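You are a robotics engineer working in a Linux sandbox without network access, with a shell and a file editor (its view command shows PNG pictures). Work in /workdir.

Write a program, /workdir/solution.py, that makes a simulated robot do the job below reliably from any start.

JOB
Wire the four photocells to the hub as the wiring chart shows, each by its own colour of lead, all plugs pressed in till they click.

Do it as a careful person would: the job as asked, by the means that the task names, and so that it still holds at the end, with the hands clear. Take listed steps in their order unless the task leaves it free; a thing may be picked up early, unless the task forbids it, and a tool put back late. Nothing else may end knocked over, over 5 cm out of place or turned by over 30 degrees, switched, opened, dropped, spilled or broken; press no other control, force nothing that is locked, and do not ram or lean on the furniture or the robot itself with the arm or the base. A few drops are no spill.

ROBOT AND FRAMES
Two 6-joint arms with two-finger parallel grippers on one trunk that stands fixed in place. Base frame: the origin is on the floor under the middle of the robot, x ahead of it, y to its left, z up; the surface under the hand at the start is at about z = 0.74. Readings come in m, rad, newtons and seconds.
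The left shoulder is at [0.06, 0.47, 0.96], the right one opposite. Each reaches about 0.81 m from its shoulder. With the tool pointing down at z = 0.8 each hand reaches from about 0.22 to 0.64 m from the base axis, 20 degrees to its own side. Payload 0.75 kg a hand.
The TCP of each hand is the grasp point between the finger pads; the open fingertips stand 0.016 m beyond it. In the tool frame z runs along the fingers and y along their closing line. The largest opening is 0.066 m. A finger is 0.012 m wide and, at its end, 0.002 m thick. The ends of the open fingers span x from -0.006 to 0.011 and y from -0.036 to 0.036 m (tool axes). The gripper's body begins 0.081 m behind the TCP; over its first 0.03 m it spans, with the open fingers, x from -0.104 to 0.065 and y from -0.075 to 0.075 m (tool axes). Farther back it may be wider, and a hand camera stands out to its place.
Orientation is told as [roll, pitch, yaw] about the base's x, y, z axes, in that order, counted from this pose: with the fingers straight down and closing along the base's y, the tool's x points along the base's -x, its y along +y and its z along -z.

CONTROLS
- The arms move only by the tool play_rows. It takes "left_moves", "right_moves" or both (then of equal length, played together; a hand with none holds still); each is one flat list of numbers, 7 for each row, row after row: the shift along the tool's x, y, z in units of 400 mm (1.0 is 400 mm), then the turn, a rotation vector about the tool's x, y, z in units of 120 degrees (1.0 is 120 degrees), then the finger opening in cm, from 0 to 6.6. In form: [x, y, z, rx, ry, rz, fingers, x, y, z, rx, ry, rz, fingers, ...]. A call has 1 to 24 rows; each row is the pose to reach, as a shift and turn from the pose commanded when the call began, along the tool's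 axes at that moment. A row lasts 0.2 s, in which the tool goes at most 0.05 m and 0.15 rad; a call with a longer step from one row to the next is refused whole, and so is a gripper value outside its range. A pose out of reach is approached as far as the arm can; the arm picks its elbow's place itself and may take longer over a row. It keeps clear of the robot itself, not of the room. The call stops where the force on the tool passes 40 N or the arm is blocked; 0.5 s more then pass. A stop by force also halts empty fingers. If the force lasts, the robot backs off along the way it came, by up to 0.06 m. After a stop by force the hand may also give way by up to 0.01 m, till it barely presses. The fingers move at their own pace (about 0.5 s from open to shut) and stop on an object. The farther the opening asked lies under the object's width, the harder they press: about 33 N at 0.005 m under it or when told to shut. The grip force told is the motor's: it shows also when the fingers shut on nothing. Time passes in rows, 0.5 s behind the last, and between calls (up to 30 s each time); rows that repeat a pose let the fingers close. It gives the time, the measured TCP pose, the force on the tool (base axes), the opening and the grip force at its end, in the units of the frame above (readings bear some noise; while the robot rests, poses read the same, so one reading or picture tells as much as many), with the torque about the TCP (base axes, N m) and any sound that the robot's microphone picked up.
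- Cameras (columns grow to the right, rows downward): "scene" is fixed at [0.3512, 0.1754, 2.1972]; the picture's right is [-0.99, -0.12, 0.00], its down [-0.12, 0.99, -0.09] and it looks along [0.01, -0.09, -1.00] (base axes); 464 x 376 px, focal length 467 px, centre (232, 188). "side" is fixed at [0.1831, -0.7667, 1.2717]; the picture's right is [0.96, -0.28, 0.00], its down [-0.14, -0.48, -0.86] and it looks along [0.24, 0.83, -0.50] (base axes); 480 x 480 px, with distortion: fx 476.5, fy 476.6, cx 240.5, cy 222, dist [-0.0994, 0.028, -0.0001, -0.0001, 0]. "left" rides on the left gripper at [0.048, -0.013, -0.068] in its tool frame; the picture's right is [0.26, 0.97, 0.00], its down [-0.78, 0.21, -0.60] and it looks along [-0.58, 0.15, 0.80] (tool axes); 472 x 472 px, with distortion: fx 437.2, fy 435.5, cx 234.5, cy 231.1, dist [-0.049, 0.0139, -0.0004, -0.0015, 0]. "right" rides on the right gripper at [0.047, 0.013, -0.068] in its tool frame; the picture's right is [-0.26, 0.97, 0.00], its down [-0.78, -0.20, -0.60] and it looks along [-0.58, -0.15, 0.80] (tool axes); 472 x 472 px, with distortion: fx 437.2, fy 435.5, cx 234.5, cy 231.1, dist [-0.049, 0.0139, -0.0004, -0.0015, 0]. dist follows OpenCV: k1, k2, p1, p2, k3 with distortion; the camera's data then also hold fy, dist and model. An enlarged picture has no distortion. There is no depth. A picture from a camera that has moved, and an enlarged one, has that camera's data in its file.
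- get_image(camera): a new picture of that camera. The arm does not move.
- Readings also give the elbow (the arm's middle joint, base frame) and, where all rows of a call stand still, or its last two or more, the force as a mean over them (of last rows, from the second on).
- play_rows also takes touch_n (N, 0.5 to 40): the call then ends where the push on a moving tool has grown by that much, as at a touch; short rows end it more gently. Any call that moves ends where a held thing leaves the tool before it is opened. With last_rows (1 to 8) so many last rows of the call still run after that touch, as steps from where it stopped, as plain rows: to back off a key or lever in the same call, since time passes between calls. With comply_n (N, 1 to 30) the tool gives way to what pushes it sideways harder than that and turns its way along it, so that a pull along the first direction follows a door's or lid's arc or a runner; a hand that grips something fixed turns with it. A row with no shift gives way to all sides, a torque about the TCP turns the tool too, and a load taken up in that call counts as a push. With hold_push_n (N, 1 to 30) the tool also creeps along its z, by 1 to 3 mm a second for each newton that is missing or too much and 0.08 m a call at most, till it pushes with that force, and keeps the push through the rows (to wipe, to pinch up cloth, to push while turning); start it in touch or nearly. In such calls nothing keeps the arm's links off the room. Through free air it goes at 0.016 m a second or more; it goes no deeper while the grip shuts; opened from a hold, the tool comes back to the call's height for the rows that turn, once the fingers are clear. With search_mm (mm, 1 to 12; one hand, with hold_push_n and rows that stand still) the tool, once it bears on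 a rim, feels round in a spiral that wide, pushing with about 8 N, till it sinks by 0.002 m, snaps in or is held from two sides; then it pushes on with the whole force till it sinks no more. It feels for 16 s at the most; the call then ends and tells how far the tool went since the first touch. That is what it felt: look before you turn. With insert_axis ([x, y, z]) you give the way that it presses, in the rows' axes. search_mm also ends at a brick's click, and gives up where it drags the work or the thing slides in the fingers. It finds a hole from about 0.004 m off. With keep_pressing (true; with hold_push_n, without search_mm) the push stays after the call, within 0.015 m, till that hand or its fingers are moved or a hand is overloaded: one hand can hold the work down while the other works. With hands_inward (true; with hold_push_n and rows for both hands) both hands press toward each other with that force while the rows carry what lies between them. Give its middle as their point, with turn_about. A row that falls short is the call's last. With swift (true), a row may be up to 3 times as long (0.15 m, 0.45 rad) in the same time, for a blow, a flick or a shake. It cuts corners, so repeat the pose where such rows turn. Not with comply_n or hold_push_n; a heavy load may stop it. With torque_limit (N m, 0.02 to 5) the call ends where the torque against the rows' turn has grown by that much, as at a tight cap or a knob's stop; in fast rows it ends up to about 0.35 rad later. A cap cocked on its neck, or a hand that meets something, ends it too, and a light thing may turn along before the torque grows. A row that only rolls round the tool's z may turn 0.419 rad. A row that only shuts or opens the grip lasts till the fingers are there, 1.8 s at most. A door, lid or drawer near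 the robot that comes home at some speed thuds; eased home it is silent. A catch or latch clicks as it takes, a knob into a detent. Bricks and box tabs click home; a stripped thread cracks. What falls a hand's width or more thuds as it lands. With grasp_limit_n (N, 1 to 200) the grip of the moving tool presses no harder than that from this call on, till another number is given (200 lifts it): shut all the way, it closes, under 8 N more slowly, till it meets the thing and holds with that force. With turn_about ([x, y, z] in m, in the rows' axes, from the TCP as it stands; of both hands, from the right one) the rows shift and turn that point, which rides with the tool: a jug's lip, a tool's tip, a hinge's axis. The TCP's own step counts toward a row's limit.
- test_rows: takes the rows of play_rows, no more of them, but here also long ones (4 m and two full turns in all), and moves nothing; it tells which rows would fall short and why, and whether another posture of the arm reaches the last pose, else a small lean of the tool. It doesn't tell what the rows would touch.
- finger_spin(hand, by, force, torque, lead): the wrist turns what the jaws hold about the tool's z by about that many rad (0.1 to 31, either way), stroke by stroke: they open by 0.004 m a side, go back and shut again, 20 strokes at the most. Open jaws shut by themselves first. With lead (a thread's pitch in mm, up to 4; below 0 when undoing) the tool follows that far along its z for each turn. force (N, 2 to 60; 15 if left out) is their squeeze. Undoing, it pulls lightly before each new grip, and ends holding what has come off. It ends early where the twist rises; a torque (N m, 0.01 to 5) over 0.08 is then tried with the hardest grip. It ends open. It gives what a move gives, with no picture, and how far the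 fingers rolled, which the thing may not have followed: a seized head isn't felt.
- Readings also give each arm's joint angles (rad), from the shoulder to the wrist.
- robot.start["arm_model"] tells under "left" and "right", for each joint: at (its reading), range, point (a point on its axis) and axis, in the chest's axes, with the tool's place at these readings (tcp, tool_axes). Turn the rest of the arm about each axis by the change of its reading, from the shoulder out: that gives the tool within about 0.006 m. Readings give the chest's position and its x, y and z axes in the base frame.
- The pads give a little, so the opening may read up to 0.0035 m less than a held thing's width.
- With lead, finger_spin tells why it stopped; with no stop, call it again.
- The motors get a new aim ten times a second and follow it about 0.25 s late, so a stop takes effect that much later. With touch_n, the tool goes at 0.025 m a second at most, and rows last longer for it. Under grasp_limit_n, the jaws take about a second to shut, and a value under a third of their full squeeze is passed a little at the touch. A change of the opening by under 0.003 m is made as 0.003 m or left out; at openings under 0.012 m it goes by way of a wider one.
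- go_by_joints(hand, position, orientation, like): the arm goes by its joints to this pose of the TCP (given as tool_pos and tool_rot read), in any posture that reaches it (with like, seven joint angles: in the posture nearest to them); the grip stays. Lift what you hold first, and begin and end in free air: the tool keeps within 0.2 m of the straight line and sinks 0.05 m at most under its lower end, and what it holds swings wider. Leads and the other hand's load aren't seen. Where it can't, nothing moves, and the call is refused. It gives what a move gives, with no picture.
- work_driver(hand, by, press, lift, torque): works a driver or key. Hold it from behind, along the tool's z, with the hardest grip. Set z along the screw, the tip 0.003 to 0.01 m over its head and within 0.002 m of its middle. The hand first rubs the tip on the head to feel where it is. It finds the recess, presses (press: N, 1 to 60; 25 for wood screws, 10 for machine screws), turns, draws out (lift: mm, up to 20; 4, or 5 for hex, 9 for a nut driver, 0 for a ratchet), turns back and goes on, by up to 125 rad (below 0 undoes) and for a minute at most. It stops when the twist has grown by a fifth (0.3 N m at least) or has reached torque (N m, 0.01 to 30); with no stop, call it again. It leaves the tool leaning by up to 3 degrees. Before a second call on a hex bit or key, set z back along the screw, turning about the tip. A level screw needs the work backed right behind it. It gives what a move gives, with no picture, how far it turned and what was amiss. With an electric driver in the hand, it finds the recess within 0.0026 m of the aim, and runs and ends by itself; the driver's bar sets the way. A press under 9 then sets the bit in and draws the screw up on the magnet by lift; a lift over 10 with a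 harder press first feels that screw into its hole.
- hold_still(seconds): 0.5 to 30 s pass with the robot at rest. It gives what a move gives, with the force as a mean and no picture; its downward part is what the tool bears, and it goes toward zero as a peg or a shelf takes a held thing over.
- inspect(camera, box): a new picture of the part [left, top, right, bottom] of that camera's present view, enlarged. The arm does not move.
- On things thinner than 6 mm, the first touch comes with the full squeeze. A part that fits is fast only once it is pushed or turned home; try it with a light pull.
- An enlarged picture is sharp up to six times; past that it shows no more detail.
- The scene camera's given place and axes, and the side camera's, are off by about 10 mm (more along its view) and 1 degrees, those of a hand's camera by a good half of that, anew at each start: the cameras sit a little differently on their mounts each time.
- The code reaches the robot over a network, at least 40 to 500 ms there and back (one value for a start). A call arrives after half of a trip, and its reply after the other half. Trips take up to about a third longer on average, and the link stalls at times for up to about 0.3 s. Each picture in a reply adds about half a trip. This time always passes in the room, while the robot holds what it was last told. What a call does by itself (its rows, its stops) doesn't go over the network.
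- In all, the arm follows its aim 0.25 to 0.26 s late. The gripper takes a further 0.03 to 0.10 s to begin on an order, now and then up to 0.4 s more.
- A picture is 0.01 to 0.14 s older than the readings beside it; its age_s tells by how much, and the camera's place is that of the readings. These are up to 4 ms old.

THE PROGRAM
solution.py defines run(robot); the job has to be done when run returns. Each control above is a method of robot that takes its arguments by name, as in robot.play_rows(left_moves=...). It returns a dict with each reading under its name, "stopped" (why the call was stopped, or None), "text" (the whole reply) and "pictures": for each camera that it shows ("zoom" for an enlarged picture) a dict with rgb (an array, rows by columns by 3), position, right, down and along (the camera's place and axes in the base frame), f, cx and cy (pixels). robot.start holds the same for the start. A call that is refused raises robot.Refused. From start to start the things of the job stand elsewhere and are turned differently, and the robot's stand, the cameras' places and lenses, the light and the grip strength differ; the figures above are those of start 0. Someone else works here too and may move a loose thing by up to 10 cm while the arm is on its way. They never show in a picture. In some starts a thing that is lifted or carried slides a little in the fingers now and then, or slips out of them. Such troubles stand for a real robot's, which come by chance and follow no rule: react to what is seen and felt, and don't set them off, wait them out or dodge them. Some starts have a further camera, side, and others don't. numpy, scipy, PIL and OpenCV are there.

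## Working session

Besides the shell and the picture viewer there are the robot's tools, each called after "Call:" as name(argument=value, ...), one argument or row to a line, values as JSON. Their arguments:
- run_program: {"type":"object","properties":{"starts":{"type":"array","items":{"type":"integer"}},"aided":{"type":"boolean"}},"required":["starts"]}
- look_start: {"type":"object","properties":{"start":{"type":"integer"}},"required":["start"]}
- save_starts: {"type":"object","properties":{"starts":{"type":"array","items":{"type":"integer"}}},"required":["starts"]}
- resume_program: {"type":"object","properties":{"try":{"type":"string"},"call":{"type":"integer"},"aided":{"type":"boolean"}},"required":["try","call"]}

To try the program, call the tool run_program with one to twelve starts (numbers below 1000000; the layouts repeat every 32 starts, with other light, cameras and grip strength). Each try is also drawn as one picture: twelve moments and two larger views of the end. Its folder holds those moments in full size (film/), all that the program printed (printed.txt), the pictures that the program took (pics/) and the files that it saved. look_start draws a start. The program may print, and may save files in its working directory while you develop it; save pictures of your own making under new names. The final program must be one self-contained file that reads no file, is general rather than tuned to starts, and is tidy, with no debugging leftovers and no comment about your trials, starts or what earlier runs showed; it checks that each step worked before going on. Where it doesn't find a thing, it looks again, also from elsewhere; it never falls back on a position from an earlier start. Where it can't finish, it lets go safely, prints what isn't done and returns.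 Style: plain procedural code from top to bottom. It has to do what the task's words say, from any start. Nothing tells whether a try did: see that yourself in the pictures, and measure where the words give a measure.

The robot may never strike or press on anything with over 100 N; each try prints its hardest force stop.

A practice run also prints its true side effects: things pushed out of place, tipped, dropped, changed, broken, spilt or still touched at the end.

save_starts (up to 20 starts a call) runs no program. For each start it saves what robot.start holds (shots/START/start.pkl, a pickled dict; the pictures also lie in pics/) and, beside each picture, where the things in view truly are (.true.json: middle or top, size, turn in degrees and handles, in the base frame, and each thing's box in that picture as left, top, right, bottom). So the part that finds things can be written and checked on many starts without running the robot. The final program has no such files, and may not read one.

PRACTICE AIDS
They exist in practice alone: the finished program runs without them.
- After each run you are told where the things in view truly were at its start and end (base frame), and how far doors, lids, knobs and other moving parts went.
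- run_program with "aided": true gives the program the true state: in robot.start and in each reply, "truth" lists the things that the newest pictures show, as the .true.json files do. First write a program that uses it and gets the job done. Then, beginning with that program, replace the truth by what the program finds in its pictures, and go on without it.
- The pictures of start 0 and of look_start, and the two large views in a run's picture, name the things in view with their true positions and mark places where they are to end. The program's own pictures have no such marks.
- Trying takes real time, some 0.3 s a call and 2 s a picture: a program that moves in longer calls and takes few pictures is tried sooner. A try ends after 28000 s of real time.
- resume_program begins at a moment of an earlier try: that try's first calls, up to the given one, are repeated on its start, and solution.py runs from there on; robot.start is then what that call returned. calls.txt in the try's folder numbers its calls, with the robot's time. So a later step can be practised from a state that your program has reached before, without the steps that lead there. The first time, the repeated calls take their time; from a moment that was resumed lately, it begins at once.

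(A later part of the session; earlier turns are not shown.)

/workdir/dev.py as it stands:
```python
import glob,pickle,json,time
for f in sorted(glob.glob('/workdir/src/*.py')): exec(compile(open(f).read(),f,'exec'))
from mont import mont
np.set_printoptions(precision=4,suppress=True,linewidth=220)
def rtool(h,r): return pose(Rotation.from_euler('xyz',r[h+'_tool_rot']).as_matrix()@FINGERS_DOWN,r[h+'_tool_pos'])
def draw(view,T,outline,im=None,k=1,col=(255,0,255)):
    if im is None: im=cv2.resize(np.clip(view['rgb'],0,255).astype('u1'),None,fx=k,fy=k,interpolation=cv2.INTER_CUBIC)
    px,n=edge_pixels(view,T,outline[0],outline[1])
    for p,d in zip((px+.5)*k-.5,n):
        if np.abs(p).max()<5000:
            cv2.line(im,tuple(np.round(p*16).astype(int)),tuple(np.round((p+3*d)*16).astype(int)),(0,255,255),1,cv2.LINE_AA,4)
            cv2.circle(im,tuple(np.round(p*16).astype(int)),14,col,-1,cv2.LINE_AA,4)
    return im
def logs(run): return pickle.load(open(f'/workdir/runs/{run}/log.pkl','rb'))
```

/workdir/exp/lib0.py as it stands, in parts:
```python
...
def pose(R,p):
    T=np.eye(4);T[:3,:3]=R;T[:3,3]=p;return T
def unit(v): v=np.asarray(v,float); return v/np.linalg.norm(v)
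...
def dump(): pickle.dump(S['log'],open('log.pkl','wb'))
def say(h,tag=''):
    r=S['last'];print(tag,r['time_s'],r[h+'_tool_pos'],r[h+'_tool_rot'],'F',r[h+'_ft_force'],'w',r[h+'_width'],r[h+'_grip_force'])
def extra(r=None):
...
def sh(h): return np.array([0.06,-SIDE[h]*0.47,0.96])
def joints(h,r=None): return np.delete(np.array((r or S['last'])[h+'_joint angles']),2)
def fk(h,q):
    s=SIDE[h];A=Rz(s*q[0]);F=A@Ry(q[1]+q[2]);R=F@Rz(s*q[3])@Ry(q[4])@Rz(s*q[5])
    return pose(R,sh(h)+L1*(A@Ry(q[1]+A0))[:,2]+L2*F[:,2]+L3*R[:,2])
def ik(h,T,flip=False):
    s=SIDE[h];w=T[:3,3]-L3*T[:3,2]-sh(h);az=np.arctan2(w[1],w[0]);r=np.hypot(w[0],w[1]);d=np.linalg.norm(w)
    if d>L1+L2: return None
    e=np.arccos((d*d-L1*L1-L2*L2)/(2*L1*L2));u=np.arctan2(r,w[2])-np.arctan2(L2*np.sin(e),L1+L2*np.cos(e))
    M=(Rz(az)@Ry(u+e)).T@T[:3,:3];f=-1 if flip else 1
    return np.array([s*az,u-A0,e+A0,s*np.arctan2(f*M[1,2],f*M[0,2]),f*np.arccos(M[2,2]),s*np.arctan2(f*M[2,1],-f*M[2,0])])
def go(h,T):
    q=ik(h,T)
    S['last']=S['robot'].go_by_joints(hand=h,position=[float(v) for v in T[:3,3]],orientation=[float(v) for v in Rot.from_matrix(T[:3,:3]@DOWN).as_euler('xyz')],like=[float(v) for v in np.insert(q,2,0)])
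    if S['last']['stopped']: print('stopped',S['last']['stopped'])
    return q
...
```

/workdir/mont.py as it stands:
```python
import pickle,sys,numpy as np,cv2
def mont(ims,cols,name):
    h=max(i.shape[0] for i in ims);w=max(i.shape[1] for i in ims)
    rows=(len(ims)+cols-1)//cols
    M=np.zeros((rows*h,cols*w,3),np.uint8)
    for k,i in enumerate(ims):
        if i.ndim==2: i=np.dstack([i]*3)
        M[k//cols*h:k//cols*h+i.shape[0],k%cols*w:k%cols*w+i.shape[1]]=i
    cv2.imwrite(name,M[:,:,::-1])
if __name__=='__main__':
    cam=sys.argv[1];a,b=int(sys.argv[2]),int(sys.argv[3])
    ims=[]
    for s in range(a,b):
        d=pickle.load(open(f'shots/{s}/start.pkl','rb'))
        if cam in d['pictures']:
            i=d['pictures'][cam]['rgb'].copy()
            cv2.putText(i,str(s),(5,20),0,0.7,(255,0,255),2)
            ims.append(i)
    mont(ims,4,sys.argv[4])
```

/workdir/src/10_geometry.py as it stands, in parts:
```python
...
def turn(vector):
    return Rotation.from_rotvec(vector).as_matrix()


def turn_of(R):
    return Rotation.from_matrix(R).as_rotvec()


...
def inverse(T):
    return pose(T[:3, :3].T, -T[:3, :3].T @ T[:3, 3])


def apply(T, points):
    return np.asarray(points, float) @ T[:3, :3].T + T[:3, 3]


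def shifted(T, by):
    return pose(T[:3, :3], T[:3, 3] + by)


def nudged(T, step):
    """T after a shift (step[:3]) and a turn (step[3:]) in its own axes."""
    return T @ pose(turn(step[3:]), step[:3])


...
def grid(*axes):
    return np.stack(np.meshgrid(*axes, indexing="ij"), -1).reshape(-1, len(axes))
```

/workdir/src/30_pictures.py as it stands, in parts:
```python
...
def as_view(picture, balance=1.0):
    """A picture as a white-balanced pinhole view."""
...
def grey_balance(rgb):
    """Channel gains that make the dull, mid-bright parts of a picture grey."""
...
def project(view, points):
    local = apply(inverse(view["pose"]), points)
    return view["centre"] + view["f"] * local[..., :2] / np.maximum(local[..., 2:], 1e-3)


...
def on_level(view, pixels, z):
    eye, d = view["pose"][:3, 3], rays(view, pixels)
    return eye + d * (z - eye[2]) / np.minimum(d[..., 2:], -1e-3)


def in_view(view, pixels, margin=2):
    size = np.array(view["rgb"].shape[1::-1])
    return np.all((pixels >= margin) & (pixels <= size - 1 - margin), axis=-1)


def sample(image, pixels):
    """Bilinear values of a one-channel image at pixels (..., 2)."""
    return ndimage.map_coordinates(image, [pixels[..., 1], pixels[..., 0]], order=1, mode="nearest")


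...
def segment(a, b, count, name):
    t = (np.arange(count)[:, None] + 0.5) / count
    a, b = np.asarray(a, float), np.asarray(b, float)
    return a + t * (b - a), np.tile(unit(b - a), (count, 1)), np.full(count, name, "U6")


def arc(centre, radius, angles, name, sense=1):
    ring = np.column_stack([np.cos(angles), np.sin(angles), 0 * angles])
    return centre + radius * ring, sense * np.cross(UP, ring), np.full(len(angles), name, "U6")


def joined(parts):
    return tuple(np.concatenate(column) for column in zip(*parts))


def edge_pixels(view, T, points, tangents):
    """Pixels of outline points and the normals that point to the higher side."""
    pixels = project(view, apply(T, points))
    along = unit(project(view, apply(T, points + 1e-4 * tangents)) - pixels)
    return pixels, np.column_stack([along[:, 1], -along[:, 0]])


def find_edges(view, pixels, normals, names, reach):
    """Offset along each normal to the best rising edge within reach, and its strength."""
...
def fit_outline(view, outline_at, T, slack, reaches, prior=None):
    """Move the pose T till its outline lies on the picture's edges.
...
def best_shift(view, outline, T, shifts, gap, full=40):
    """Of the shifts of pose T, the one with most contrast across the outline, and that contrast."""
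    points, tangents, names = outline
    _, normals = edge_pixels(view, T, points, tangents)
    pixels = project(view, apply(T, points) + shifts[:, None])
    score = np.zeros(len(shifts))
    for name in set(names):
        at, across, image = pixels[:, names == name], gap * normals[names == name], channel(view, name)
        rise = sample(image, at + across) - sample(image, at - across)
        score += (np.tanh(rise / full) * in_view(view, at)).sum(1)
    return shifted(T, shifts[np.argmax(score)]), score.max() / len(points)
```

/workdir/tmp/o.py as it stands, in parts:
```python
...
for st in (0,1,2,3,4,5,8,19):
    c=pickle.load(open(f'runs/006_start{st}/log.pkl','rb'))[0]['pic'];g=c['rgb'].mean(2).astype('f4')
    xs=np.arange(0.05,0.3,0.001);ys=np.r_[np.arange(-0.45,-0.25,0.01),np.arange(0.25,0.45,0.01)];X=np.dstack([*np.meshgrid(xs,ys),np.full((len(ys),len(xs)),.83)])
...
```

View /workdir/tmp/a.png

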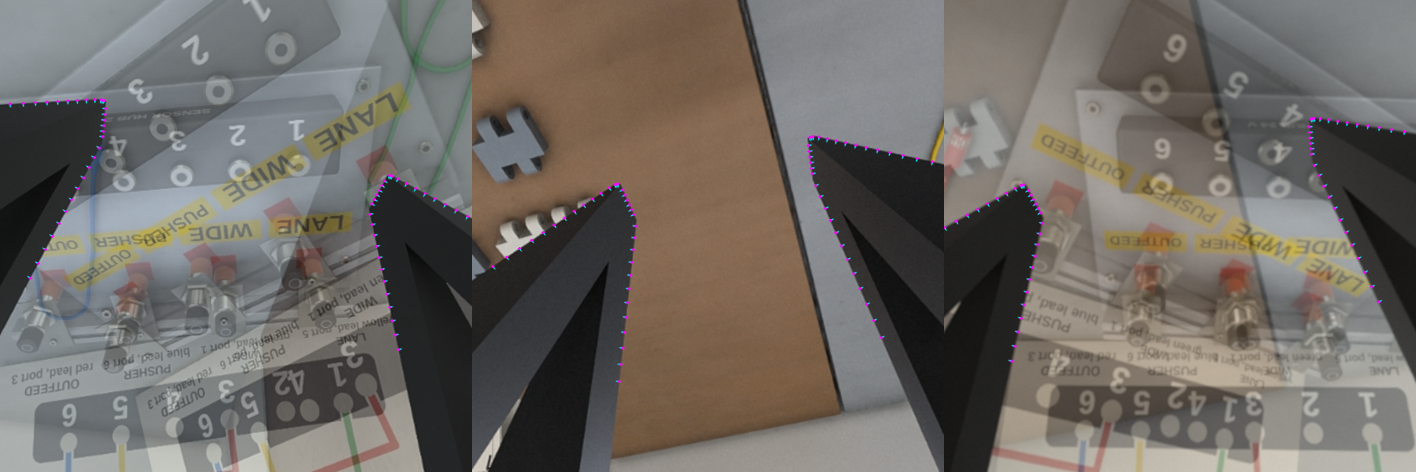

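```bash
cd /workdir
cat > src/40_fingers.py <<'E'


# ---------------------------------------------------------------- the fingers

def finger_outline(opening):
    """Edges of both fingertips in the tool frame, as the hand's camera sees them."""
    parts = []
    for s in (1, -1):
        near, far = np.array([0.008, s * opening / 2, 0.016]), np.array([-0.002, s * opening / 2, 0.016])
        outer = near + [0, s * 0.0016, 0]
        for a, b, count in [(outer + 0.03 * np.array([0.2, s * 0.446, -1]), outer, 12),
                            (near - [0.001, 0, 0], far + [0.001, 0, 0], 8),
                            (far, far + 0.035 * np.array([-0.351, s * 0.097, -1]), 12)]:
            parts.append(segment(*((a, b) if s > 0 else (b, a)), count, "dark"))
    return joined(parts)


def fit_mount(views, nominal, opening):
    """The camera's pose in the tool frame, from pictures of the open fingers, and the fit's share."""
    view = dict(f=views[0]["f"], centre=views[0]["centre"], pose=nominal,
                rgb=np.mean([v["rgb"] for v in views], axis=0))
    outline, span = finger_outline(opening), np.arange(-0.018, 0.0181, 0.0015)
    T, _ = best_shift(view, outline, pose(), grid(span, span, span), 6)
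    T, share = fit_outline(view, lambda _: outline, T, [0.02] * 3 + [0.012] * 3, (10, 6, 4, 3))
    return inverse(T) @ nominal, share
E
cat > tmp/rig.py <<'E'
exec(open('dev.py').read())
from scipy.optimize import least_squares
names='lx0 lx1 lw lp ph ch cx cp rh rr hx1 hy hz rc cz0 ro'.split()
m=np.array([.066,.086,.034,.074,.036,.071,.112,.074,.003,.0065,.014,.124,.026,.0075,.06,.008])
def ro(m,eye,fine=True):
    lx0,lx1,lw,lp,ph,ch,cx,cp,rh,rr,hx1,hy,hz,rc,cz0,r_o=m;P=[];A=np.linspace(0,2*np.pi,10,endpoint=False)
    for k in (-1.5,-.5,.5,1.5):
        c=[[lx0,k*lp-lw,0],[lx1,k*lp-lw,0],[lx1,k*lp+lw,0],[lx0,k*lp+lw,0]]
        for i in range(4): P.append(segment(c[i],c[(i+1)%4],3 if i%2==0 else 8,'yellow'))
        C=np.array([cx,k*cp,0]);side=unit(np.cross(UP,C-eye))
        for s in(1,-1):
            a,b=C+s*rc*side+UP*(ch-.002),C+s*rc*side+UP*(ch-.009)
            P.append(segment(*((b,a) if s>0 else (a,b)),3,'dark'))
        if fine: P.append(arc(C+UP*ch,rh,A,'dark'))
    for k in range(6):
        if fine: P.append(arc(np.array([0,(k-2.5)*.038,ph]),rh,A,'dark'))
    P.append(segment([hx1,-hy+.004,hz],[hx1,hy-.004,hz],12,'dark'))
    return joined(P)
D=[]
for st in (0,1,2,3,4,5,8,19):
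    L=logs(f'006_start{st}')
    v=as_view(L[1]['pic'],grey_balance(L[0]['pic']['rgb']))
    c=on_level(v,np.array([232,188]),.745);best=(None,-1)
    for yaw in np.arange(-.2,.21,.025):
        T=pose(turn(UP*yaw),c-[.02,0,0]);a=np.arange(-.1,.1,.004)
        r=best_shift(v,ro(m,apply(inverse(T),v['pose'][:3,3]),False),T,grid(a,a,[0]),2.5)
        if r[1]>best[1]: best=r
    T0,sh=fit_outline(v,lambda T:ro(m,apply(inverse(T),v['pose'][:3,3])),best[0],[.01,.01,.003,.003,.003,.05],(4,3,2))
    print(st,T0[:3,3],turn_of(T0[:3,:3]),best[1],sh)
    for h in('left','right'):
        E=[e for e in L if e['cam']==h and e['last'][h+'_width']>0.06];bal=grey_balance(E[1]['pic']['rgb'])
        vs=[as_view(e['pic'],bal) for e in E]
        M,sh=fit_mount(vs[:3],inverse(rtool(h,E[1]['last']))@vs[1]['pose'],.0659)
        for e,v in list(zip(E,vs))[1:]:
            W=rtool(h,e['last']);v['pose']=W@M;a=np.arange(-.051,.052,.003)
            eye=apply(inverse(T0),v['pose'][:3,3])
            T,sc=best_shift(v,ro(m,eye,False),T0,grid(a,a,[-.02,-.01,0,.01,.02]),4)
            T,sh=fit_outline(v,lambda T:ro(m,apply(inverse(T),v['pose'][:3,3]),False),T,[.02]*3+[.06]*3,(10,8,6))
            T,sh=fit_outline(v,lambda T:ro(m,apply(inverse(T),v['pose'][:3,3])),T,[.02]*3+[.06]*3,(5,4,3))
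            for k in ('red','green','blue','top','light'): v.pop(k)
            D.append(dict(st=st,h=h,v=v,T=T,T0=T0,W=W,sh=sh,q=np.delete(e['last'][h+'_joint angles'],2),F=e['last'][h+'_ft_force']))
print(np.array([d['sh'] for d in D]).round(2))
G=[d for d in D if d['sh']>.4][::2]
for reach in (4,3,3):
    obs=[]
    for i,d in enumerate(G):
        v=d['v'];eye=apply(inverse(d['T']),v['pose'][:3,3]);o=ro(m,eye);px,n=edge_pixels(v,d['T'],o[0],o[1]);off,s=find_edges(v,px,n,o[2],reach)
        k=(s>3)*in_view(v,px,5)*1.;p0=px+off[:,None]*n
        Jm=np.column_stack([((project(v,apply(d['T'],ro(m+1e-5*e,eye)[0]))-px)*n).sum(1)/1e-5 for e in np.eye(len(m))])
        Jp=np.column_stack([((project(v,apply(nudged(d['T'],1e-5*e),o[0]))-px)*n).sum(1)/1e-5 for e in np.eye(6)])
        J=np.zeros((len(px),len(m)+6*len(G)));J[:,:len(m)]=Jm;J[:,len(m)+6*i:len(m)+6*i+6]=Jp;obs.append((J*k[:,None],off*k))
    J=np.vstack([o[0] for o in obs]);y=np.concatenate([o[1] for o in obs]);x=np.zeros(J.shape[1])
    for it in range(8):
        w=1/(1+((y-J@x)/(3 if it<2 else .7))**2);x=np.linalg.solve((J.T*w)@J+np.eye(len(x))*100,(J.T*w)@y)
    m=m+x[:len(m)]
    for i,d in enumerate(G): d['T']=nudged(d['T'],x[len(m)+6*i:len(m)+6*i+6])
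    print(dict(zip(names,(m*1000).round(2).tolist())),np.median(np.abs(y-J@x)[y!=0]))
for d in D:
    v=d['v'];d['T'],d['sh']=fit_outline(v,lambda T:ro(m,apply(inverse(T),v['pose'][:3,3])),d['T'],[.02]*3+[.06]*3,(5,4,3))
    X=d['T0']@inverse(d['T'])@d['W']
    if d['st'] in(0,1,2,19): print(d['st'],d['h'],round(d['sh'],2),'dp',((X[:3,3]-d['W'][:3,3])*1000).round(1),'dr base',np.degrees(turn_of(X[:3,:3]@d['W'][:3,:3].T)).round(1),'tool',np.degrees(turn_of(d['W'][:3,:3].T@X[:3,:3])).round(1),d['q'].round(2))
pickle.dump([{k:v for k,v in d.items() if k!='v'} for d in D],open('tmp/arm.pkl','wb'))
mont([draw(d['v'],d['T'],ro(m,apply(inverse(d['T']),d['v']['pose'][:3,3]))) for d in D[8:11]],3,'tmp/a.png')
E
time python3 tmp/rig.py
```

```text
0 [0.3896 0.0812 0.7452] [-0.0002  0.0005 -0.0022] 0.6437656110332858 0.5720063000553963
1 [0.3302 0.0346 0.7423] [0.0001 0.003  0.0098] 0.692518541889806 0.7873269584712125
2 [0.3273 0.1371 0.7464] [ 0.0001 -0.001   0.0343] 0.5697400185369677 0.8169642857142857
3 [0.3931 0.0392 0.7455] [-0.0002 -0.0003  0.0148] 0.6282142246923139 0.8125
4 [ 0.3157 -0.0287  0.7429] [-0.0005  0.0016 -0.0077] 0.7251542614352319 0.7876428974943513
5 [ 0.3536 -0.0223  0.7456] [-0.0005  0.0012 -0.0027] 0.6736901743758109 0.7959267563016537
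8 [0.3543 0.0058 0.7449] [-0.0003 -0.0002  0.0129] 0.4860042372057515 0.39153765170072574
19 [0.3056 0.0713 0.7446] [-0.0001  0.0005 -0.0198] 0.641206479841663 0.48282823289697185
[0.43 0.64 0.55 0.41 0.46 0.67 0.39 0.43 0.34 0.26 0.21 0.24 0.41 0.74 0.41 0.71 0.47 0.47 0.77 0.73 0.66 0.66 0.4  0.44 0.6  0.39 0.41 0.49 0.46 0.41 0.43 0.45 0.47 0.79 0.71 0.74 0.48 0.6  0.66 0.6  0.43 0.43 0.39
 0.41 0.75 0.42 0.74 0.68 0.76 0.66 0.43 0.45 0.51 0.38 0.32 0.41 0.48 0.65 0.77 0.74 0.43 0.46 0.72 0.26 0.55 0.45 0.27 0.44 0.72 0.69 0.38 0.38 0.37 0.63 0.34 0.39 0.37]
{'lx0': 66.88, 'lx1': 87.08, 'lw': 33.95, 'lp': 74.23, 'ph': 37.81, 'ch': 70.97, 'cx': 114.53, 'cp': 74.51, 'rh': 3.22, 'rr': 6.5, 'hx1': 14.44, 'hy': 124.0, 'hz': 26.45, 'rc': 7.68, 'cz0': 60.0, 'ro': 8.0} 0.3588070252250771
{'lx0': 66.88, 'lx1': 87.06, 'lw': 33.94, 'lp': 74.24, 'ph': 37.99, 'ch': 70.71, 'cx': 115.08, 'cp': 74.52, 'rh': 3.22, 'rr': 6.5, 'hx1': 14.47, 'hy': 124.0, 'hz': 26.53, 'rc': 7.56, 'cz0': 60.0, 'ro': 8.0} 0.34076293416749165
{'lx0': 67.01, 'lx1': 87.23, 'lw': 33.96, 'lp': 74.26, 'ph': 37.98, 'ch': 70.52, 'cx': 115.66, 'cp': 74.55, 'rh': 3.23, 'rr': 6.5, 'hx1': 14.53, 'hy': 124.0, 'hz': 26.5, 'rc': 7.47, 'cz0': 60.0, 'ro': 8.0} 0.33896907467062687
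0 left 0.42 dp [-15.3 -14.4  13.6] dr base [6.6 0.6 1.2] tool [-6.1  2.5 -1.2] [ 0.94  0.24  1.58 -0.02  1.34  0.65]
0 left 0.66 dp [-12.2   0.3  -4.6] dr base [ 1.  -1.6 -3.1] tool [-1.8 -0.4  3.1] [ 0.76  0.34  1.51  0.01  1.29 -0.04]
0 left 0.56 dp [-28.8  36.2  41.2] dr base [ 1.9  2.9 -2.9] tool [2.  3.4 2.3] [ 0.74  0.    2.23  0.07  0.45 -0.12]
0 left 0.41 dp [-16.5   4.7   6.5] dr base [ 3.9  1.  -0.6] tool [-1.9  2.7  2.3] [ 1.05  0.05  2.37 -1.27  0.36  1.71]
0 left 0.44 dp [-23.  -37.4   9.2] dr base [ 1.5  1.2 -4.3] tool [2.5 1.9 3.5] [ 0.84  0.01  2.48 -2.04  0.1   2.15]
0 right 0.67 dp [-17.1   7.6  -1.1] dr base [ 2.9  0.4 -2.8] tool [-0.9 -1.7  3.5] [ 1.05  0.41  1.66 -0.21  0.65  0.39]
0 right 0.46 dp [-32.6 -40.8   4.5] dr base [4.5 2.2 0.6] tool [-4.3 -0.3  2.7] [ 1.26  0.48  1.69 -0.84  0.61  1.37]
0 right 0.4 dp [-13.1 -59.5   5.3] dr base [ 4.1  3.  -0.5] tool [-3.3 -1.6  3.6] [ 0.98  0.33  2.03 -0.49  0.05  0.52]
1 left 0.33 dp [-23.6 -82.7  68.1] dr base [ 5.9  7.6 11.5] tool [ -3.4   9.2 -11.3] [ 1.    0.09  1.78 -0.01  1.29  0.7 ]
1 left 0.26 dp [-23.1  -3.5  42.7] dr base [5.6 1.2 2.1] tool [-3.   4.8 -2.1] [ 0.82  0.19  1.74 -0.    1.22  0.02]
1 left 0.23 dp [-40.2 -59.6  39.5] dr base [3.3 1.2 3. ] tool [-2.7  3.2 -2. ] [ 0.82 -0.14  2.4   0.    0.41  0.01]
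1 left 0.28 dp [-34.  -59.  -20.3] dr base [-4.4 -2.2  1.3] tool [ 1.4 -4.  -2.8] [ 1.2  -0.06  2.52 -1.31  0.44  1.86]
1 left 0.4 dp [-18.8 -28.6   0.9] dr base [-7.6  5.5 -0.8] tool [ 7.6 -1.3 -5.4] [ 0.87 -0.14  2.66 -2.46  0.11  2.55]
1 right 0.76 dp [-22.9   4.5  -8. ] dr base [ 0.2 -0.2 -0.7] tool [ 0.  -0.2  0.7] [ 1.08  1.    0.38 -0.01  1.78  0.29]
1 right 0.44 dp [-23.2 -19.2  -9.7] dr base [ 1.  -0.4 -0.5] tool [-0.2 -1.   0.6] [ 1.17  0.4   1.66 -0.26  0.67  0.53]
1 right 0.74 dp [-20.5   2.6  -9.6] dr base [ 0.6  0.7 -0.9] tool [-0.1  0.3  1.3] [ 1.39  0.49  1.66 -0.84  0.71  1.46]
1 right 0.49 dp [-21.2 -23.8  -3.9] dr base [-0.   1.3 -1.5] tool [0.3 0.7 1.8] [ 1.06  0.3   2.09 -1.38  0.03  1.41]
2 left 0.46 dp [-37.7  19.6  20.5] dr base [-3.7  2.1  1.3] tool [ 4.2  1.  -1.3] [ 1.05  0.13  1.74 -0.01  1.3   0.75]
2 left 0.77 dp [-31.8  -0.2  -2.4] dr base [-3.  -1.   1.9] tool [ 1.3 -2.8 -1.8] [0.87 0.21 1.7  0.   1.23 0.07]
2 left 0.76 dp [-31.1   1.8   1.3] dr base [-2.2 -1.3  2.7] tool [-0.7 -2.5 -2.7] [ 0.89 -0.12  2.37 -0.11  0.43  0.18]
2 left 0.66 dp [-37.4   4.2  -7. ] dr base [-0.4  1.7  1.8] tool [-0.3  1.3 -2.2] [ 1.27 -0.    2.46 -1.29  0.48  1.9 ]
2 left 0.68 dp [-39.2   8.8  -7.4] dr base [0.5 1.8 2.4] tool [-0.9  1.7 -2.5] [ 0.96 -0.11  2.64 -2.26  0.15  2.41]
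2 right 0.41 dp [-22.2  11.3  -1.3] dr base [1.2 3.2 2.4] tool [-2.1  2.6 -2.4] [ 1.22  0.79  0.67 -0.01  1.71  0.91]
2 right 0.44 dp [-23.5 -10.5   2. ] dr base [-0.9  2.5  0.6] tool [-1.1  2.4 -0.6] [ 1.08  0.79  0.73 -0.    1.61  0.29]
2 right 0.6 dp [-15.8  -3.8  -1.8] dr base [ 0.5  2.6 -0.5] tool [-1.8  1.5  1.4] [ 1.17  0.35  1.76 -0.27  0.64  0.55]
2 right 0.38 dp [-10.2   3.3   3. ] dr base [ 0.   4.5 -0.3] tool [-1.4  3.9  1.7] [ 1.4   0.43  1.76 -0.88  0.68  1.53]
2 right 0.41 dp [-3.  21.9 -2. ] dr base [-0.1  0.9 -3. ] tool [1.5 0.6 2.7] [ 1.08  0.25  2.17 -1.84  0.06  1.9 ]
19 left 0.45 dp [ 8.1 -2.5 -9.4] dr base [-3.2 -3.4 -6.2] tool [ 2.  -4.4  6.1] [ 1.2   0.19  1.65 -0.01  1.33  0.9 ]
19 left 0.76 dp [  6.  -10.   -6.1] dr base [ 1.3 -3.2 -3.2] tool [-3.2 -1.3  3.2] [1.02 0.24 1.65 0.   1.23 0.22]
19 left 0.74 dp [  4.1 -11.8  -4.3] dr base [ 1.1 -2.6 -4. ] tool [-0.6 -1.   4.8] [ 1.12 -0.07  2.33 -0.32  0.47  0.58]
19 left 0.39 dp [-4.4 59.7 14.7] dr base [-1.   1.2 -7.2] tool [5.6 0.6 4.7] [ 1.47  0.07  2.36 -1.13  0.6   1.89]
19 left 0.46 dp [-18.3  51.5  10.5] dr base [ 3.6 -0.3 -2.6] tool [0.2 2.8 3.4] [ 0.99 -0.13  2.68 -3.08  0.17  3.07]
19 right 0.39 dp [-1.4 40.1 67.7] dr base [-0.2  8.  -3.3] tool [-2.1  7.8  3. ] [ 1.27  0.51  1.17 -0.02  1.49  0.97]
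19 right 0.63 dp [ 0.7 -8.9 -4.9] dr base [ 0.2  0.5 -3. ] tool [-0.5  0.1  3. ] [1.12 0.52 1.21 0.   1.4  0.33]
19 right 0.35 dp [-4.7 35.1  2.4] dr base [ 0.1  1.2 -3.6] tool [0.7 0.8 3.6] [ 1.23  0.18  2.01 -0.36  0.57  0.7 ]
19 right 0.39 dp [ -1.  -19.6   7.9] dr base [5.  3.8 4.9] tool [-7.9  1.   0.1] [ 1.5   0.31  1.97 -0.96  0.69  1.71]
19 right 0.39 dp [ 25.9 -15.  -29.4] dr base [ 3.9 -1.   2.3] tool [-2.5 -3.8 -0.9] [ 1.14  0.09  2.41 -2.54  0.13  2.64]
real	0m21.514s
user	0m20.981s
sys	0m1.355s
```

View /workdir/tmp/a.png

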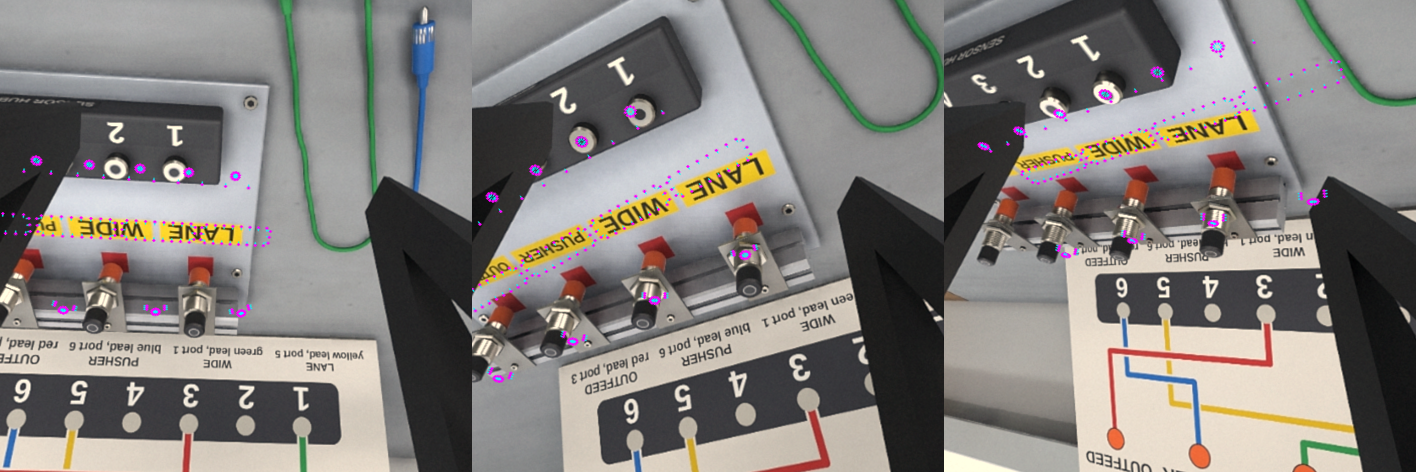

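```bash
cd /workdir; python3 - <<'E'
s=open('src/30_pictures.py').read()
s=s.replace('''    return np.all((pixels >= margin) & (pixels <= size - 1 - margin), axis=-1)
''','''    inside = np.all((pixels >= margin) & (pixels <= size - 1 - margin), axis=-1)
    return inside & ~nearest(view["hidden"], pixels) if "hidden" in view else inside


def nearest(image, pixels):
    at = np.clip(pixels + 0.5, 0, np.array(image.shape[1::-1]) - 1).astype(int)
    return image[at[..., 1], at[..., 0]]
''')
s=s.replace("rise = sample(image, at + across) - sample(image, at - across)","rise = nearest(image, at + across) - nearest(image, at - across)")
open('src/30_pictures.py','w').write(s)
s=open('src/40_fingers.py').read()
s+='''

def hide_fingers(view, tool, opening):
    """Mark the pixels that the fingers cover."""
    hidden = np.zeros(view["rgb"].shape[:2], np.uint8)
    for s in (1, -1):
        corners = np.array([[0.008, 0, 0.016], [-0.002, 0, 0.016], [0.008, 0.0016, 0.016], [0.019, 0.003, -0.034],
                            [-0.0196, 0.0048, -0.034], [0.018, 0.024, -0.034], [-0.02, 0.06, -0.034]])
        pixels = project(view, apply(tool, (corners + [0, opening / 2, 0]) * [1, s, 1]))
        cv2.fillConvexPoly(hidden, cv2.convexHull(np.clip(pixels, -2e4, 2e4).astype(np.int32)), 1)
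    view["hidden"] = cv2.dilate(hidden, np.ones((7, 7), np.uint8)) > 0
'''
open('src/40_fingers.py','w').write(s)
s=open('tmp/rig.py').read()
a=s.index("names=");b=s.index("D=[]")
s=s[:a]+'''names='lx0 lx1 lw lp ph ch cx cp rh rr hx1 hy hz rc sx0 sw ro oz0 oz1'.split()
m=np.array([.067,.087,.034,.074,.038,.071,.113,.074,.0032,.0075,.0145,.124,.0265,.0075,.103,.01,.0085,.016,.026])
def ro(m,eye,fine=True):
    lx0,lx1,lw,lp,ph,ch,cx,cp,rh,rr,hx1,hy,hz,rc,sx0,sw,r_o,oz0,oz1=m;P=[];A=np.linspace(0,2*np.pi,10,endpoint=False)
    for k in (-1.5,-.5,.5,1.5):
        c=[[lx0,k*lp-lw,0],[lx1,k*lp-lw,0],[lx1,k*lp+lw,0],[lx0,k*lp+lw,0]]
        for i in range(4): P.append(segment(c[i],c[(i+1)%4],3 if i%2==0 else 5,'yellow'))
        c=[[sx0+.01,k*cp+sw,0],[sx0,k*cp+sw,0],[sx0,k*cp-sw,0],[sx0+.01,k*cp-sw,0]]
        for i in range(3): P.append(segment(c[i],c[i+1],2,'red'))
        C=np.array([cx,k*cp,0]);side=unit(np.cross(UP,C-eye))
        for s in(1,-1):
          for r,z0,z1,nm in[(rc,ch-.009,ch-.002,'dark'),(r_o,oz0,oz1,'red')]:
            a,b=C+s*r*side+UP*z1,C+s*r*side+UP*z0
            P.append(segment(*((b,a) if s<0 else (a,b)),2,nm))
        if fine: P.append(arc(C+UP*ch,rh,A,'dark'))
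    for k in range(6):
        if fine: P.append(arc(np.array([0,(k-2.5)*.038,ph]),rh,A,'dark'))
    P.append(segment([hx1,-hy+.004,hz],[hx1,hy-.004,hz],8,'dark'))
    for s in (1,-1):
        z=0 if s*eye[1]>hy else hz
        P.append(segment(*[[.012,s*hy,z],[-.03,s*hy,z]][::s],4,'dark'))
    return joined(P)
'''+s[b:]
s=s.replace('''v['pose']=W@M;a=np.arange(-.051,.052,.003)''','''v['pose']=W@M;a=np.arange(-.048,.049,.004);hide_fingers(v,W,.066)''')
a=s.index("            T,sc=best_shift(v,ro(m,eye,False),T0");b=s.index("            for k in ('red'")
s=s[:a]+'''            C=[]
            for yaw in (-.09,-.045,0,.045,.09):
              T,sc=best_shift(v,ro(m,eye,False),T0@pose(turn(UP*yaw)),grid(a,a,[-.024,-.012,0,.012,.024]),6)
              T,sh=fit_outline(v,lambda T:ro(m,apply(inverse(T),v['pose'][:3,3]),False),T,[.02]*3+[.06]*3,(12,10,8,6))
              C.append(fit_outline(v,lambda T:ro(m,apply(inverse(T),v['pose'][:3,3])),T,[.02]*3+[.06]*3,(5,4,3)))
            T,sh=max(C,key=lambda c:c[1])
'''+s[b:]
s=s.replace("if d['sh']>.4][::2]","if d['sh']>.6]").replace("for k in ('red','green'","for k in ('green'").replace("for reach in (4,3,3):","for reach in (6,5,4,3,3):").replace("d['st'] in(0,1,2,19)","d['st'] in(0,1,2,19) and d['sh']>.6")
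open('tmp/rig.py','w').write(s)
E
time python3 tmp/rig.py
```

```text
0 [0.3892 0.0909 0.7436] [ 0.0001  0.0013 -0.0039] 0.6808101114104775 0.8259610546368562
1 [0.3289 0.0348 0.7432] [-0.0002  0.0023  0.0113] 0.8021276698392981 0.7998708160701612
2 [0.3266 0.137  0.7445] [0.0001 0.0009 0.0343] 0.582334379939472 0.7862123399094214
3 [0.3924 0.0391 0.7432] [-0.0004  0.0013  0.0145] 0.582270902745864 0.7638806090585933
4 [ 0.3145 -0.0287  0.7433] [-0.0001  0.0017 -0.007 ] 0.8425105459549848 0.8317896278316375
5 [ 0.3528 -0.0223  0.7451] [-0.0003  0.0013 -0.0025] 0.8610800855300006 0.8530427044027319
8 [ 0.3536 -0.0089  0.7425] [-0.0004  0.0014  0.0136] 0.5980936201179728 0.7462244744150381
19 [0.3064 0.0864 0.7399] [-0.      0.0019 -0.0182] 0.7834450777839211 0.9152542372881356
[0.79 0.81 0.88 0.85 0.86 0.85 0.82 0.79 0.88 0.8  0.84 0.86 0.85 0.84 0.87 0.86 0.88 0.84 0.86 0.91 0.85 0.85 0.82 0.83 0.82 0.81 0.86 0.78 0.76 0.84 0.85 0.83 0.8  0.82 0.82 0.84 0.8  0.79 0.8  0.88 0.81 0.84 0.82
 0.86 0.88 0.86 0.82 0.78 0.78 0.87 0.82 0.86 0.85 0.77 0.78 0.86 0.83 0.84 0.83 0.88 0.86 0.9  0.82 0.75 0.77 0.84 0.77 0.82 0.78 0.87 0.86 0.9  0.79 0.78 0.83 0.81 0.78]
{'lx0': 66.27, 'lx1': 86.13, 'lw': 33.85, 'lp': 74.06, 'ph': 37.79, 'ch': 71.33, 'cx': 112.09, 'cp': 74.06, 'rh': 3.15, 'rr': 7.5, 'hx1': 14.38, 'hy': 124.52, 'hz': 26.24, 'rc': 7.67, 'sx0': 101.34, 'sw': 10.95, 'ro': 8.67, 'oz0': 16.0, 'oz1': 26.0} 0.21724517606929472
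{'lx0': 66.25, 'lx1': 86.11, 'lw': 33.85, 'lp': 74.07, 'ph': 37.83, 'ch': 71.47, 'cx': 112.13, 'cp': 74.08, 'rh': 3.15, 'rr': 7.5, 'hx1': 14.37, 'hy': 124.53, 'hz': 26.27, 'rc': 7.67, 'sx0': 101.31, 'sw': 10.97, 'ro': 8.68, 'oz0': 16.0, 'oz1': 26.0} 0.21702220130250832
{'lx0': 66.28, 'lx1': 86.13, 'lw': 33.85, 'lp': 74.07, 'ph': 37.85, 'ch': 71.52, 'cx': 112.17, 'cp': 74.08, 'rh': 3.15, 'rr': 7.5, 'hx1': 14.38, 'hy': 124.51, 'hz': 26.27, 'rc': 7.67, 'sx0': 101.33, 'sw': 10.97, 'ro': 8.68, 'oz0': 16.0, 'oz1': 26.0} 0.21341061574917586
{'lx0': 66.26, 'lx1': 86.11, 'lw': 33.85, 'lp': 74.06, 'ph': 37.88, 'ch': 71.55, 'cx': 112.14, 'cp': 74.06, 'rh': 3.16, 'rr': 7.5, 'hx1': 14.38, 'hy': 124.49, 'hz': 26.3, 'rc': 7.67, 'sx0': 101.3, 'sw': 10.96, 'ro': 8.68, 'oz0': 16.0, 'oz1': 26.0} 0.20478369172187072
{'lx0': 66.26, 'lx1': 86.11, 'lw': 33.85, 'lp': 74.06, 'ph': 37.89, 'ch': 71.58, 'cx': 112.14, 'cp': 74.06, 'rh': 3.16, 'rr': 7.5, 'hx1': 14.38, 'hy': 124.49, 'hz': 26.3, 'rc': 7.67, 'sx0': 101.3, 'sw': 10.96, 'ro': 8.68, 'oz0': 16.0, 'oz1': 26.0} 0.20546730059102986
0 left 0.83 dp [-10.1  10.1  -6.6] dr base [ 0.7 -0.8 -3.3] tool [-0.9 -0.6  3.2] [ 0.94  0.24  1.58 -0.02  1.34  0.65]
0 left 0.85 dp [-10.4  10.3  -6.3] dr base [ 0.8 -0.9 -3.2] tool [-1.2 -0.   3.2] [ 0.76  0.34  1.51  0.01  1.29 -0.04]
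0 left 0.89 dp [-11.3  10.2  -5.5] dr base [ 1.6 -1.5 -3.2] tool [-0.6  0.1  3.9] [ 0.74  0.    2.23  0.07  0.45 -0.12]
0 left 0.88 dp [-13.6   8.8  -6.4] dr base [ 2.1 -0.9 -3.4] tool [0.4 0.2 4.1] [ 1.05  0.05  2.37 -1.27  0.36  1.71]
0 left 0.9 dp [-15.1  10.2  -7.5] dr base [ 2.2 -0.9 -3.4] tool [0.5 0.8 4.1] [ 0.84  0.01  2.48 -2.04  0.1   2.15]
0 right 0.87 dp [-16.8  17.4  -2.8] dr base [ 3.   0.8 -2.8] tool [-1.2 -1.5  3.7] [ 1.05  0.41  1.66 -0.21  0.65  0.39]
0 right 0.84 dp [-20.3  16.9  -5.4] dr base [ 3.1  2.  -1.8] tool [-1.7  0.2  3.8] [ 1.26  0.48  1.69 -0.84  0.61  1.37]
0 right 0.83 dp [-15.9  16.3  -0.3] dr base [ 3.1  1.7 -2.2] tool [-0.9 -1.5  3.7] [ 0.98  0.33  2.03 -0.49  0.05  0.52]
1 left 0.89 dp [-25.1   1.1  -3.3] dr base [-1.8  0.9  6.5] tool [ 2.1  0.4 -6.5] [ 1.    0.09  1.78 -0.01  1.29  0.7 ]
1 left 0.82 dp [-24.9   2.1  -3.4] dr base [-1.8  0.7  6.5] tool [ 1.7 -0.8 -6.5] [ 0.82  0.19  1.74 -0.    1.22  0.02]
1 left 0.83 dp [-24.    2.6  -2.2] dr base [-3.2  2.2  6.1] tool [ 0.6 -0.8 -7.2] [ 0.82 -0.14  2.4   0.    0.41  0.01]
1 left 0.84 dp [-26.4   2.4  -4.1] dr base [-4.2  2.8  5.5] tool [ 0.4  0.5 -7.4] [ 1.2  -0.06  2.52 -1.31  0.44  1.86]
1 left 0.86 dp [-24.8   3.8  -3.9] dr base [-3.5  3.3  5.5] tool [ 0.1 -0.1 -7.3] [ 0.87 -0.14  2.66 -2.46  0.11  2.55]
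1 right 0.88 dp [-22.8   4.6  -6.9] dr base [ 0.2  0.4 -0.6] tool [-0.5  0.2  0.6] [ 1.08  1.    0.38 -0.01  1.78  0.29]
1 right 0.91 dp [-21.5   3.9  -6.9] dr base [ 0.4  0.8 -1. ] tool [-0.4  0.2  1.3] [ 1.17  0.4   1.66 -0.26  0.67  0.53]
1 right 0.89 dp [-21.4   2.6  -8.4] dr base [ 0.6  1.  -0.8] tool [-0.3  0.6  1.2] [ 1.39  0.49  1.66 -0.84  0.71  1.46]
1 right 0.91 dp [-19.7   3.5  -6.4] dr base [ 0.3  1.2 -0.9] tool [-0.2  0.3  1.5] [ 1.06  0.3   2.09 -1.38  0.03  1.41]
2 left 0.84 dp [-31.5  -3.2  -3.7] dr base [-3.   0.5  1.8] tool [ 3.  -0.4 -1.7] [ 1.05  0.13  1.74 -0.01  1.3   0.75]
2 left 0.88 dp [-30.3   0.1  -4. ] dr base [-3.1 -0.3  1.8] tool [ 2.  -2.4 -1.8] [0.87 0.21 1.7  0.   1.23 0.07]
2 left 0.89 dp [-30.3   2.1  -0.6] dr base [-2.4 -0.8  2.5] tool [-0.2 -2.3 -2.7] [ 0.89 -0.12  2.37 -0.11  0.43  0.18]
2 left 0.84 dp [-37.4   4.2  -8.4] dr base [-0.5  2.1  1.8] tool [-0.1  1.6 -2.3] [ 1.27 -0.    2.46 -1.29  0.48  1.9 ]
2 left 0.87 dp [-39.    9.1  -9.1] dr base [0.4 2.2 2.3] tool [-0.6  1.8 -2.5] [ 0.96 -0.11  2.64 -2.26  0.15  2.41]
2 right 0.85 dp [-20.9  -2.4  -0.6] dr base [1.  4.  2.1] tool [-2.1  3.4 -2.2] [ 1.22  0.79  0.67 -0.01  1.71  0.91]
2 right 0.84 dp [-20.2   0.4  -0.6] dr base [1.4 3.7 2. ] tool [-3.6  1.6 -1.9] [ 1.08  0.79  0.73 -0.    1.61  0.29]
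2 right 0.83 dp [-15.1  -3.9  -4. ] dr base [ 0.6  3.  -0.3] tool [-2.2  1.7  1.4] [ 1.17  0.35  1.76 -0.27  0.64  0.55]
2 right 0.84 dp [-12.3  -8.7  -6.6] dr base [-0.2  2.7 -0.9] tool [-0.3  2.5  1.4] [ 1.4   0.43  1.76 -0.88  0.68  1.53]
2 right 0.81 dp [-6.1 -5.2 -1.2] dr base [ 0.7  1.2 -1.8] tool [0.2 0.  2.3] [ 1.08  0.25  2.17 -1.84  0.06  1.9 ]
19 left 0.83 dp [  9.1   5.8 -10.7] dr base [ 0.7 -2.7 -3.1] tool [-1.5 -2.4  3. ] [ 1.2   0.19  1.65 -0.01  1.33  0.9 ]
19 left 0.84 dp [  8.7   5.3 -10.7] dr base [ 1.2 -2.6 -3.1] tool [-2.6 -0.9  3.2] [1.02 0.24 1.65 0.   1.23 0.22]
19 left 0.86 dp [ 6.   3.4 -9.2] dr base [ 0.9 -2.2 -4.1] tool [-0.2 -0.9  4.6] [ 1.12 -0.07  2.33 -0.32  0.47  0.58]
19 left 0.84 dp [ 2.5  1.1 -8.2] dr base [ 0.6 -1.5 -4.5] tool [ 1.8 -1.   4.4] [ 1.47  0.07  2.36 -1.13  0.6   1.89]
19 left 0.92 dp [  0.5   5.3 -12.1] dr base [ 2.1 -1.1 -4.4] tool [1.5 1.1 4.6] [ 0.99 -0.13  2.68 -3.08  0.17  3.07]
19 right 0.8 dp [ 3.7  7.2 -9.9] dr base [ 0.4  1.1 -2.8] tool [-0.7  1.   2.7] [ 1.27  0.51  1.17 -0.02  1.49  0.97]
19 right 0.82 dp [  3.8   5.7 -10. ] dr base [ 0.4  1.2 -2.9] tool [-1.1  0.5  2.9] [1.12 0.52 1.21 0.   1.4  0.33]
19 right 0.81 dp [  3.5   4.5 -10. ] dr base [ 0.5  1.3 -3. ] tool [0.2 0.6 3.3] [ 1.23  0.18  2.01 -0.36  0.57  0.7 ]
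19 right 0.81 dp [  4.9   4.1 -12.1] dr base [ 0.5  1.3 -3. ] tool [1.1 0.9 3. ] [ 1.5   0.31  1.97 -0.96  0.69  1.71]
19 right 0.81 dp [  4.8   2.8 -11.3] dr base [ 0.2  1.4 -3.1] tool [1.1 0.5 3.2] [ 1.14  0.09  2.41 -2.54  0.13  2.64]
real	0m49.126s
user	0m52.062s
sys	0m1.815s
```

View /workdir/tmp/a.png

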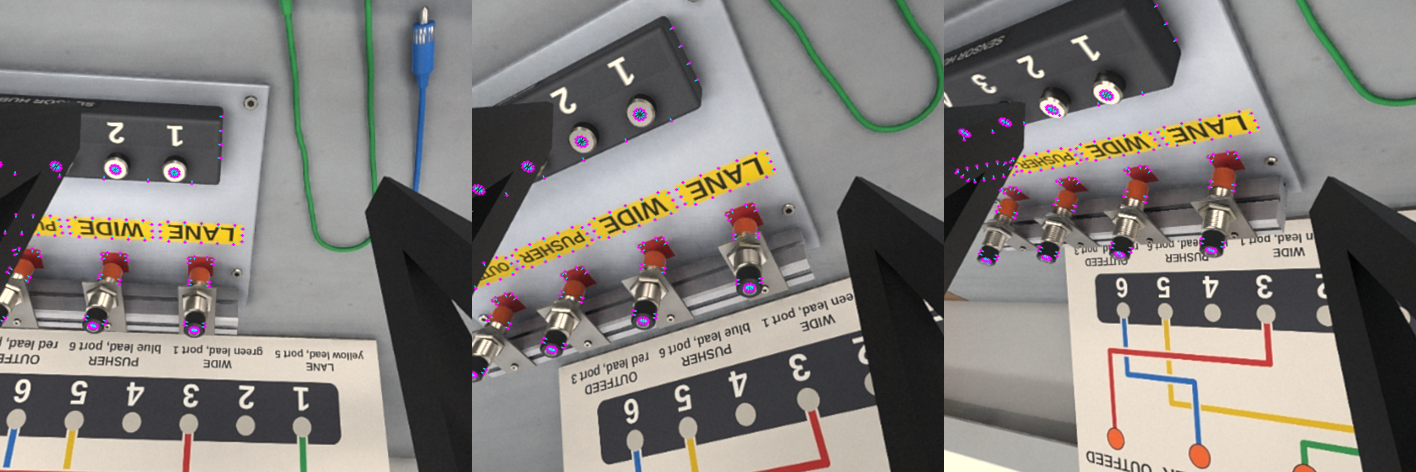

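```bash
cd /workdir
cat > tmp/arm.py <<'E'
exec(open('dev.py').read())
from scipy.optimize import least_squares
src=open('exp/lib0.py').read();exec(src[src.index('SIDE='):src.index('def go(')])
D=pickle.load(open('tmp/arm.pkl','rb'))
for mode in (0,1,2):
  allr=[]
  for st in (0,1,2,3,4,5,8,19):
    G=[d for d in D if d['st']==st]
    def res(x):
        T=pose(turn(UP*x[3]),x[:3]);r=[]
        for d in G:
            k=0 if d['h']=='left' else 1;o=x[4+6*k:10+6*k];X=T@inverse(d['T'])@d['W']
            q=ik(d['h'],d['W'],d['q'][4]<0)
            P=fk(d['h'],q+o)
            if mode>=1: P=nudged(P,x[16+6*k:22+6*k])
            if mode>=2: P=shifted(P,x[28+3*k:31+3*k])
            r+=list((P[:3,3]-X[:3,3])*1000)+list(np.degrees(turn_of(P[:3,:3]@X[:3,:3].T))*3)
        return np.r_[r,x[4:16]/np.tile([.02,.01,.01,.05,.05,.1],2),x[16:28]/np.tile([.001]*3+[.006]*3,2),x[28:]/.003]
    R=least_squares(res,np.r_[G[0]['T0'][:3,3],np.zeros(31)],x_scale='jac');r=R.fun[:6*len(G)].reshape(-1,6);allr.append(r)
    if mode<2: print(st,R.x[:4],np.degrees(R.x[4:16]).round(1),r.std(0).round(1))
  print('mode',mode,np.vstack(allr).std(0)/[1,1,1,3,3,3])
E
python3 tmp/arm.py
```

```text
0 [0.4037 0.0832 0.748  0.0035] [-0.2  0.2  0.2 -1.  -0.5 -2.7  0.3  0.3 -0.4  1.1 -1.7  2.6] [0.4 0.4 0.4 0.3 0.2 0.2]
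1 [0.3529 0.0289 0.7496 0.0017] [-0.2 -0.3 -0.3  1.3 -0.5  5.3 -0.4  0.   0.   0.6  0.   0.9] [0.5 0.5 0.4 0.4 0.6 0.3]
2 [ 0.3572  0.1287  0.749  -0.0104] [-0.6 -0.4  0.5  2.3 -2.3 -2.2 -2.1 -0.6  0.4  3.8  0.6 -1.3] [0.6 0.4 0.4 0.3 0.6 0.2]
3 [0.4004 0.0298 0.7492 0.001 ] [ 0.2  0.2 -0.4 -0.3  0.5  1.2  0.7  0.3 -0.2 -1.7 -0.   0.6] [0.2 0.2 0.3 0.3 0.2 0.2]
4 [ 0.3042 -0.0206  0.7485 -0.0005] [-1.2 -0.6  0.1  3.8 -0.8 -2.  -1.  -0.2  0.8  1.6 -0.9 -1.3] [0.7 0.7 0.5 0.4 0.9 0.2]
5 [ 0.3524 -0.019   0.749  -0.0087] [ 0.6  0.   0.2 -1.4 -1.3  2.3 -1.2 -0.2 -0.2  2.5  0.9 -0.3] [0.3 0.4 0.7 0.3 0.3 0.3]
8 [ 0.3565 -0.0239  0.7491 -0.0057] [ 0.5  0.  -0.1 -0.1 -2.9  0.1  0.6  0.3 -0.4 -3.6 -0.1 -0. ] [0.3 0.3 0.3 0.2 0.4 0.3]
19 [ 0.3024  0.0814  0.7487 -0.0019] [ 0.7  0.3  0.1 -2.8 -0.6 -0.7 -0.6  0.2  0.   1.2 -0.2  1. ] [0.4 0.3 0.3 0.3 0.2 0.2]
mode 0 [0.4539 0.4221 0.4544 0.1231 0.1716 0.0885]
0 [0.4029 0.0827 0.7483 0.0042] [-0.1  0.1  0.2 -0.9 -0.5 -2.7  0.3  0.1 -0.3  1.2 -1.8  2.5] [0.3 0.3 0.4 0.2 0.2 0.3]
1 [ 0.3534  0.0286  0.7497 -0.0024] [-0.3 -0.2 -0.4  1.2 -0.4  5.1 -0.4  0.   0.   0.6  0.   1.1] [0.3 0.3 0.3 0.2 0.3 0.2]
2 [ 0.357   0.1293  0.7481 -0.0075] [-0.6 -0.2  0.4  2.3 -2.3 -2.  -2.  -0.4  0.3  3.7  0.6 -1.3] [0.4 0.3 0.3 0.2 0.3 0.2]
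3 [0.4005 0.0298 0.7496 0.0005] [ 0.1  0.1 -0.3 -0.3  0.5  1.2  0.7  0.2 -0.2 -1.7 -0.   0.6] [0.2 0.2 0.3 0.3 0.1 0.2]
4 [ 0.3043 -0.0213  0.7479 -0.0046] [-1.2 -0.3 -0.1  3.7 -0.7 -2.1 -1.  -0.1  0.8  1.7 -1.  -1.1] [0.4 0.4 0.4 0.4 0.4 0.3]
5 [ 0.3531 -0.0192  0.7484 -0.0065] [ 0.6  0.1  0.1 -1.4 -1.3  2.3 -1.3 -0.1 -0.2  2.4  0.9 -0.4] [0.2 0.2 0.6 0.2 0.3 0.2]
8 [ 0.3563 -0.0238  0.7497 -0.0061] [ 0.5 -0.1 -0.  -0.1 -2.9  0.   0.6  0.1 -0.4 -3.5 -0.1 -0. ] [0.2 0.2 0.3 0.2 0.4 0.2]
19 [ 0.3014  0.0814  0.7487 -0.001 ] [ 0.8  0.2  0.2 -2.7 -0.7 -0.6 -0.5  0.1  0.1  1.2 -0.2  1. ] [0.3 0.2 0.3 0.3 0.2 0.3]
mode 1 [0.3157 0.262  0.3661 0.094  0.0971 0.079 ]
mode 2 [0.3061 0.2412 0.3536 0.0881 0.0919 0.0763]
```

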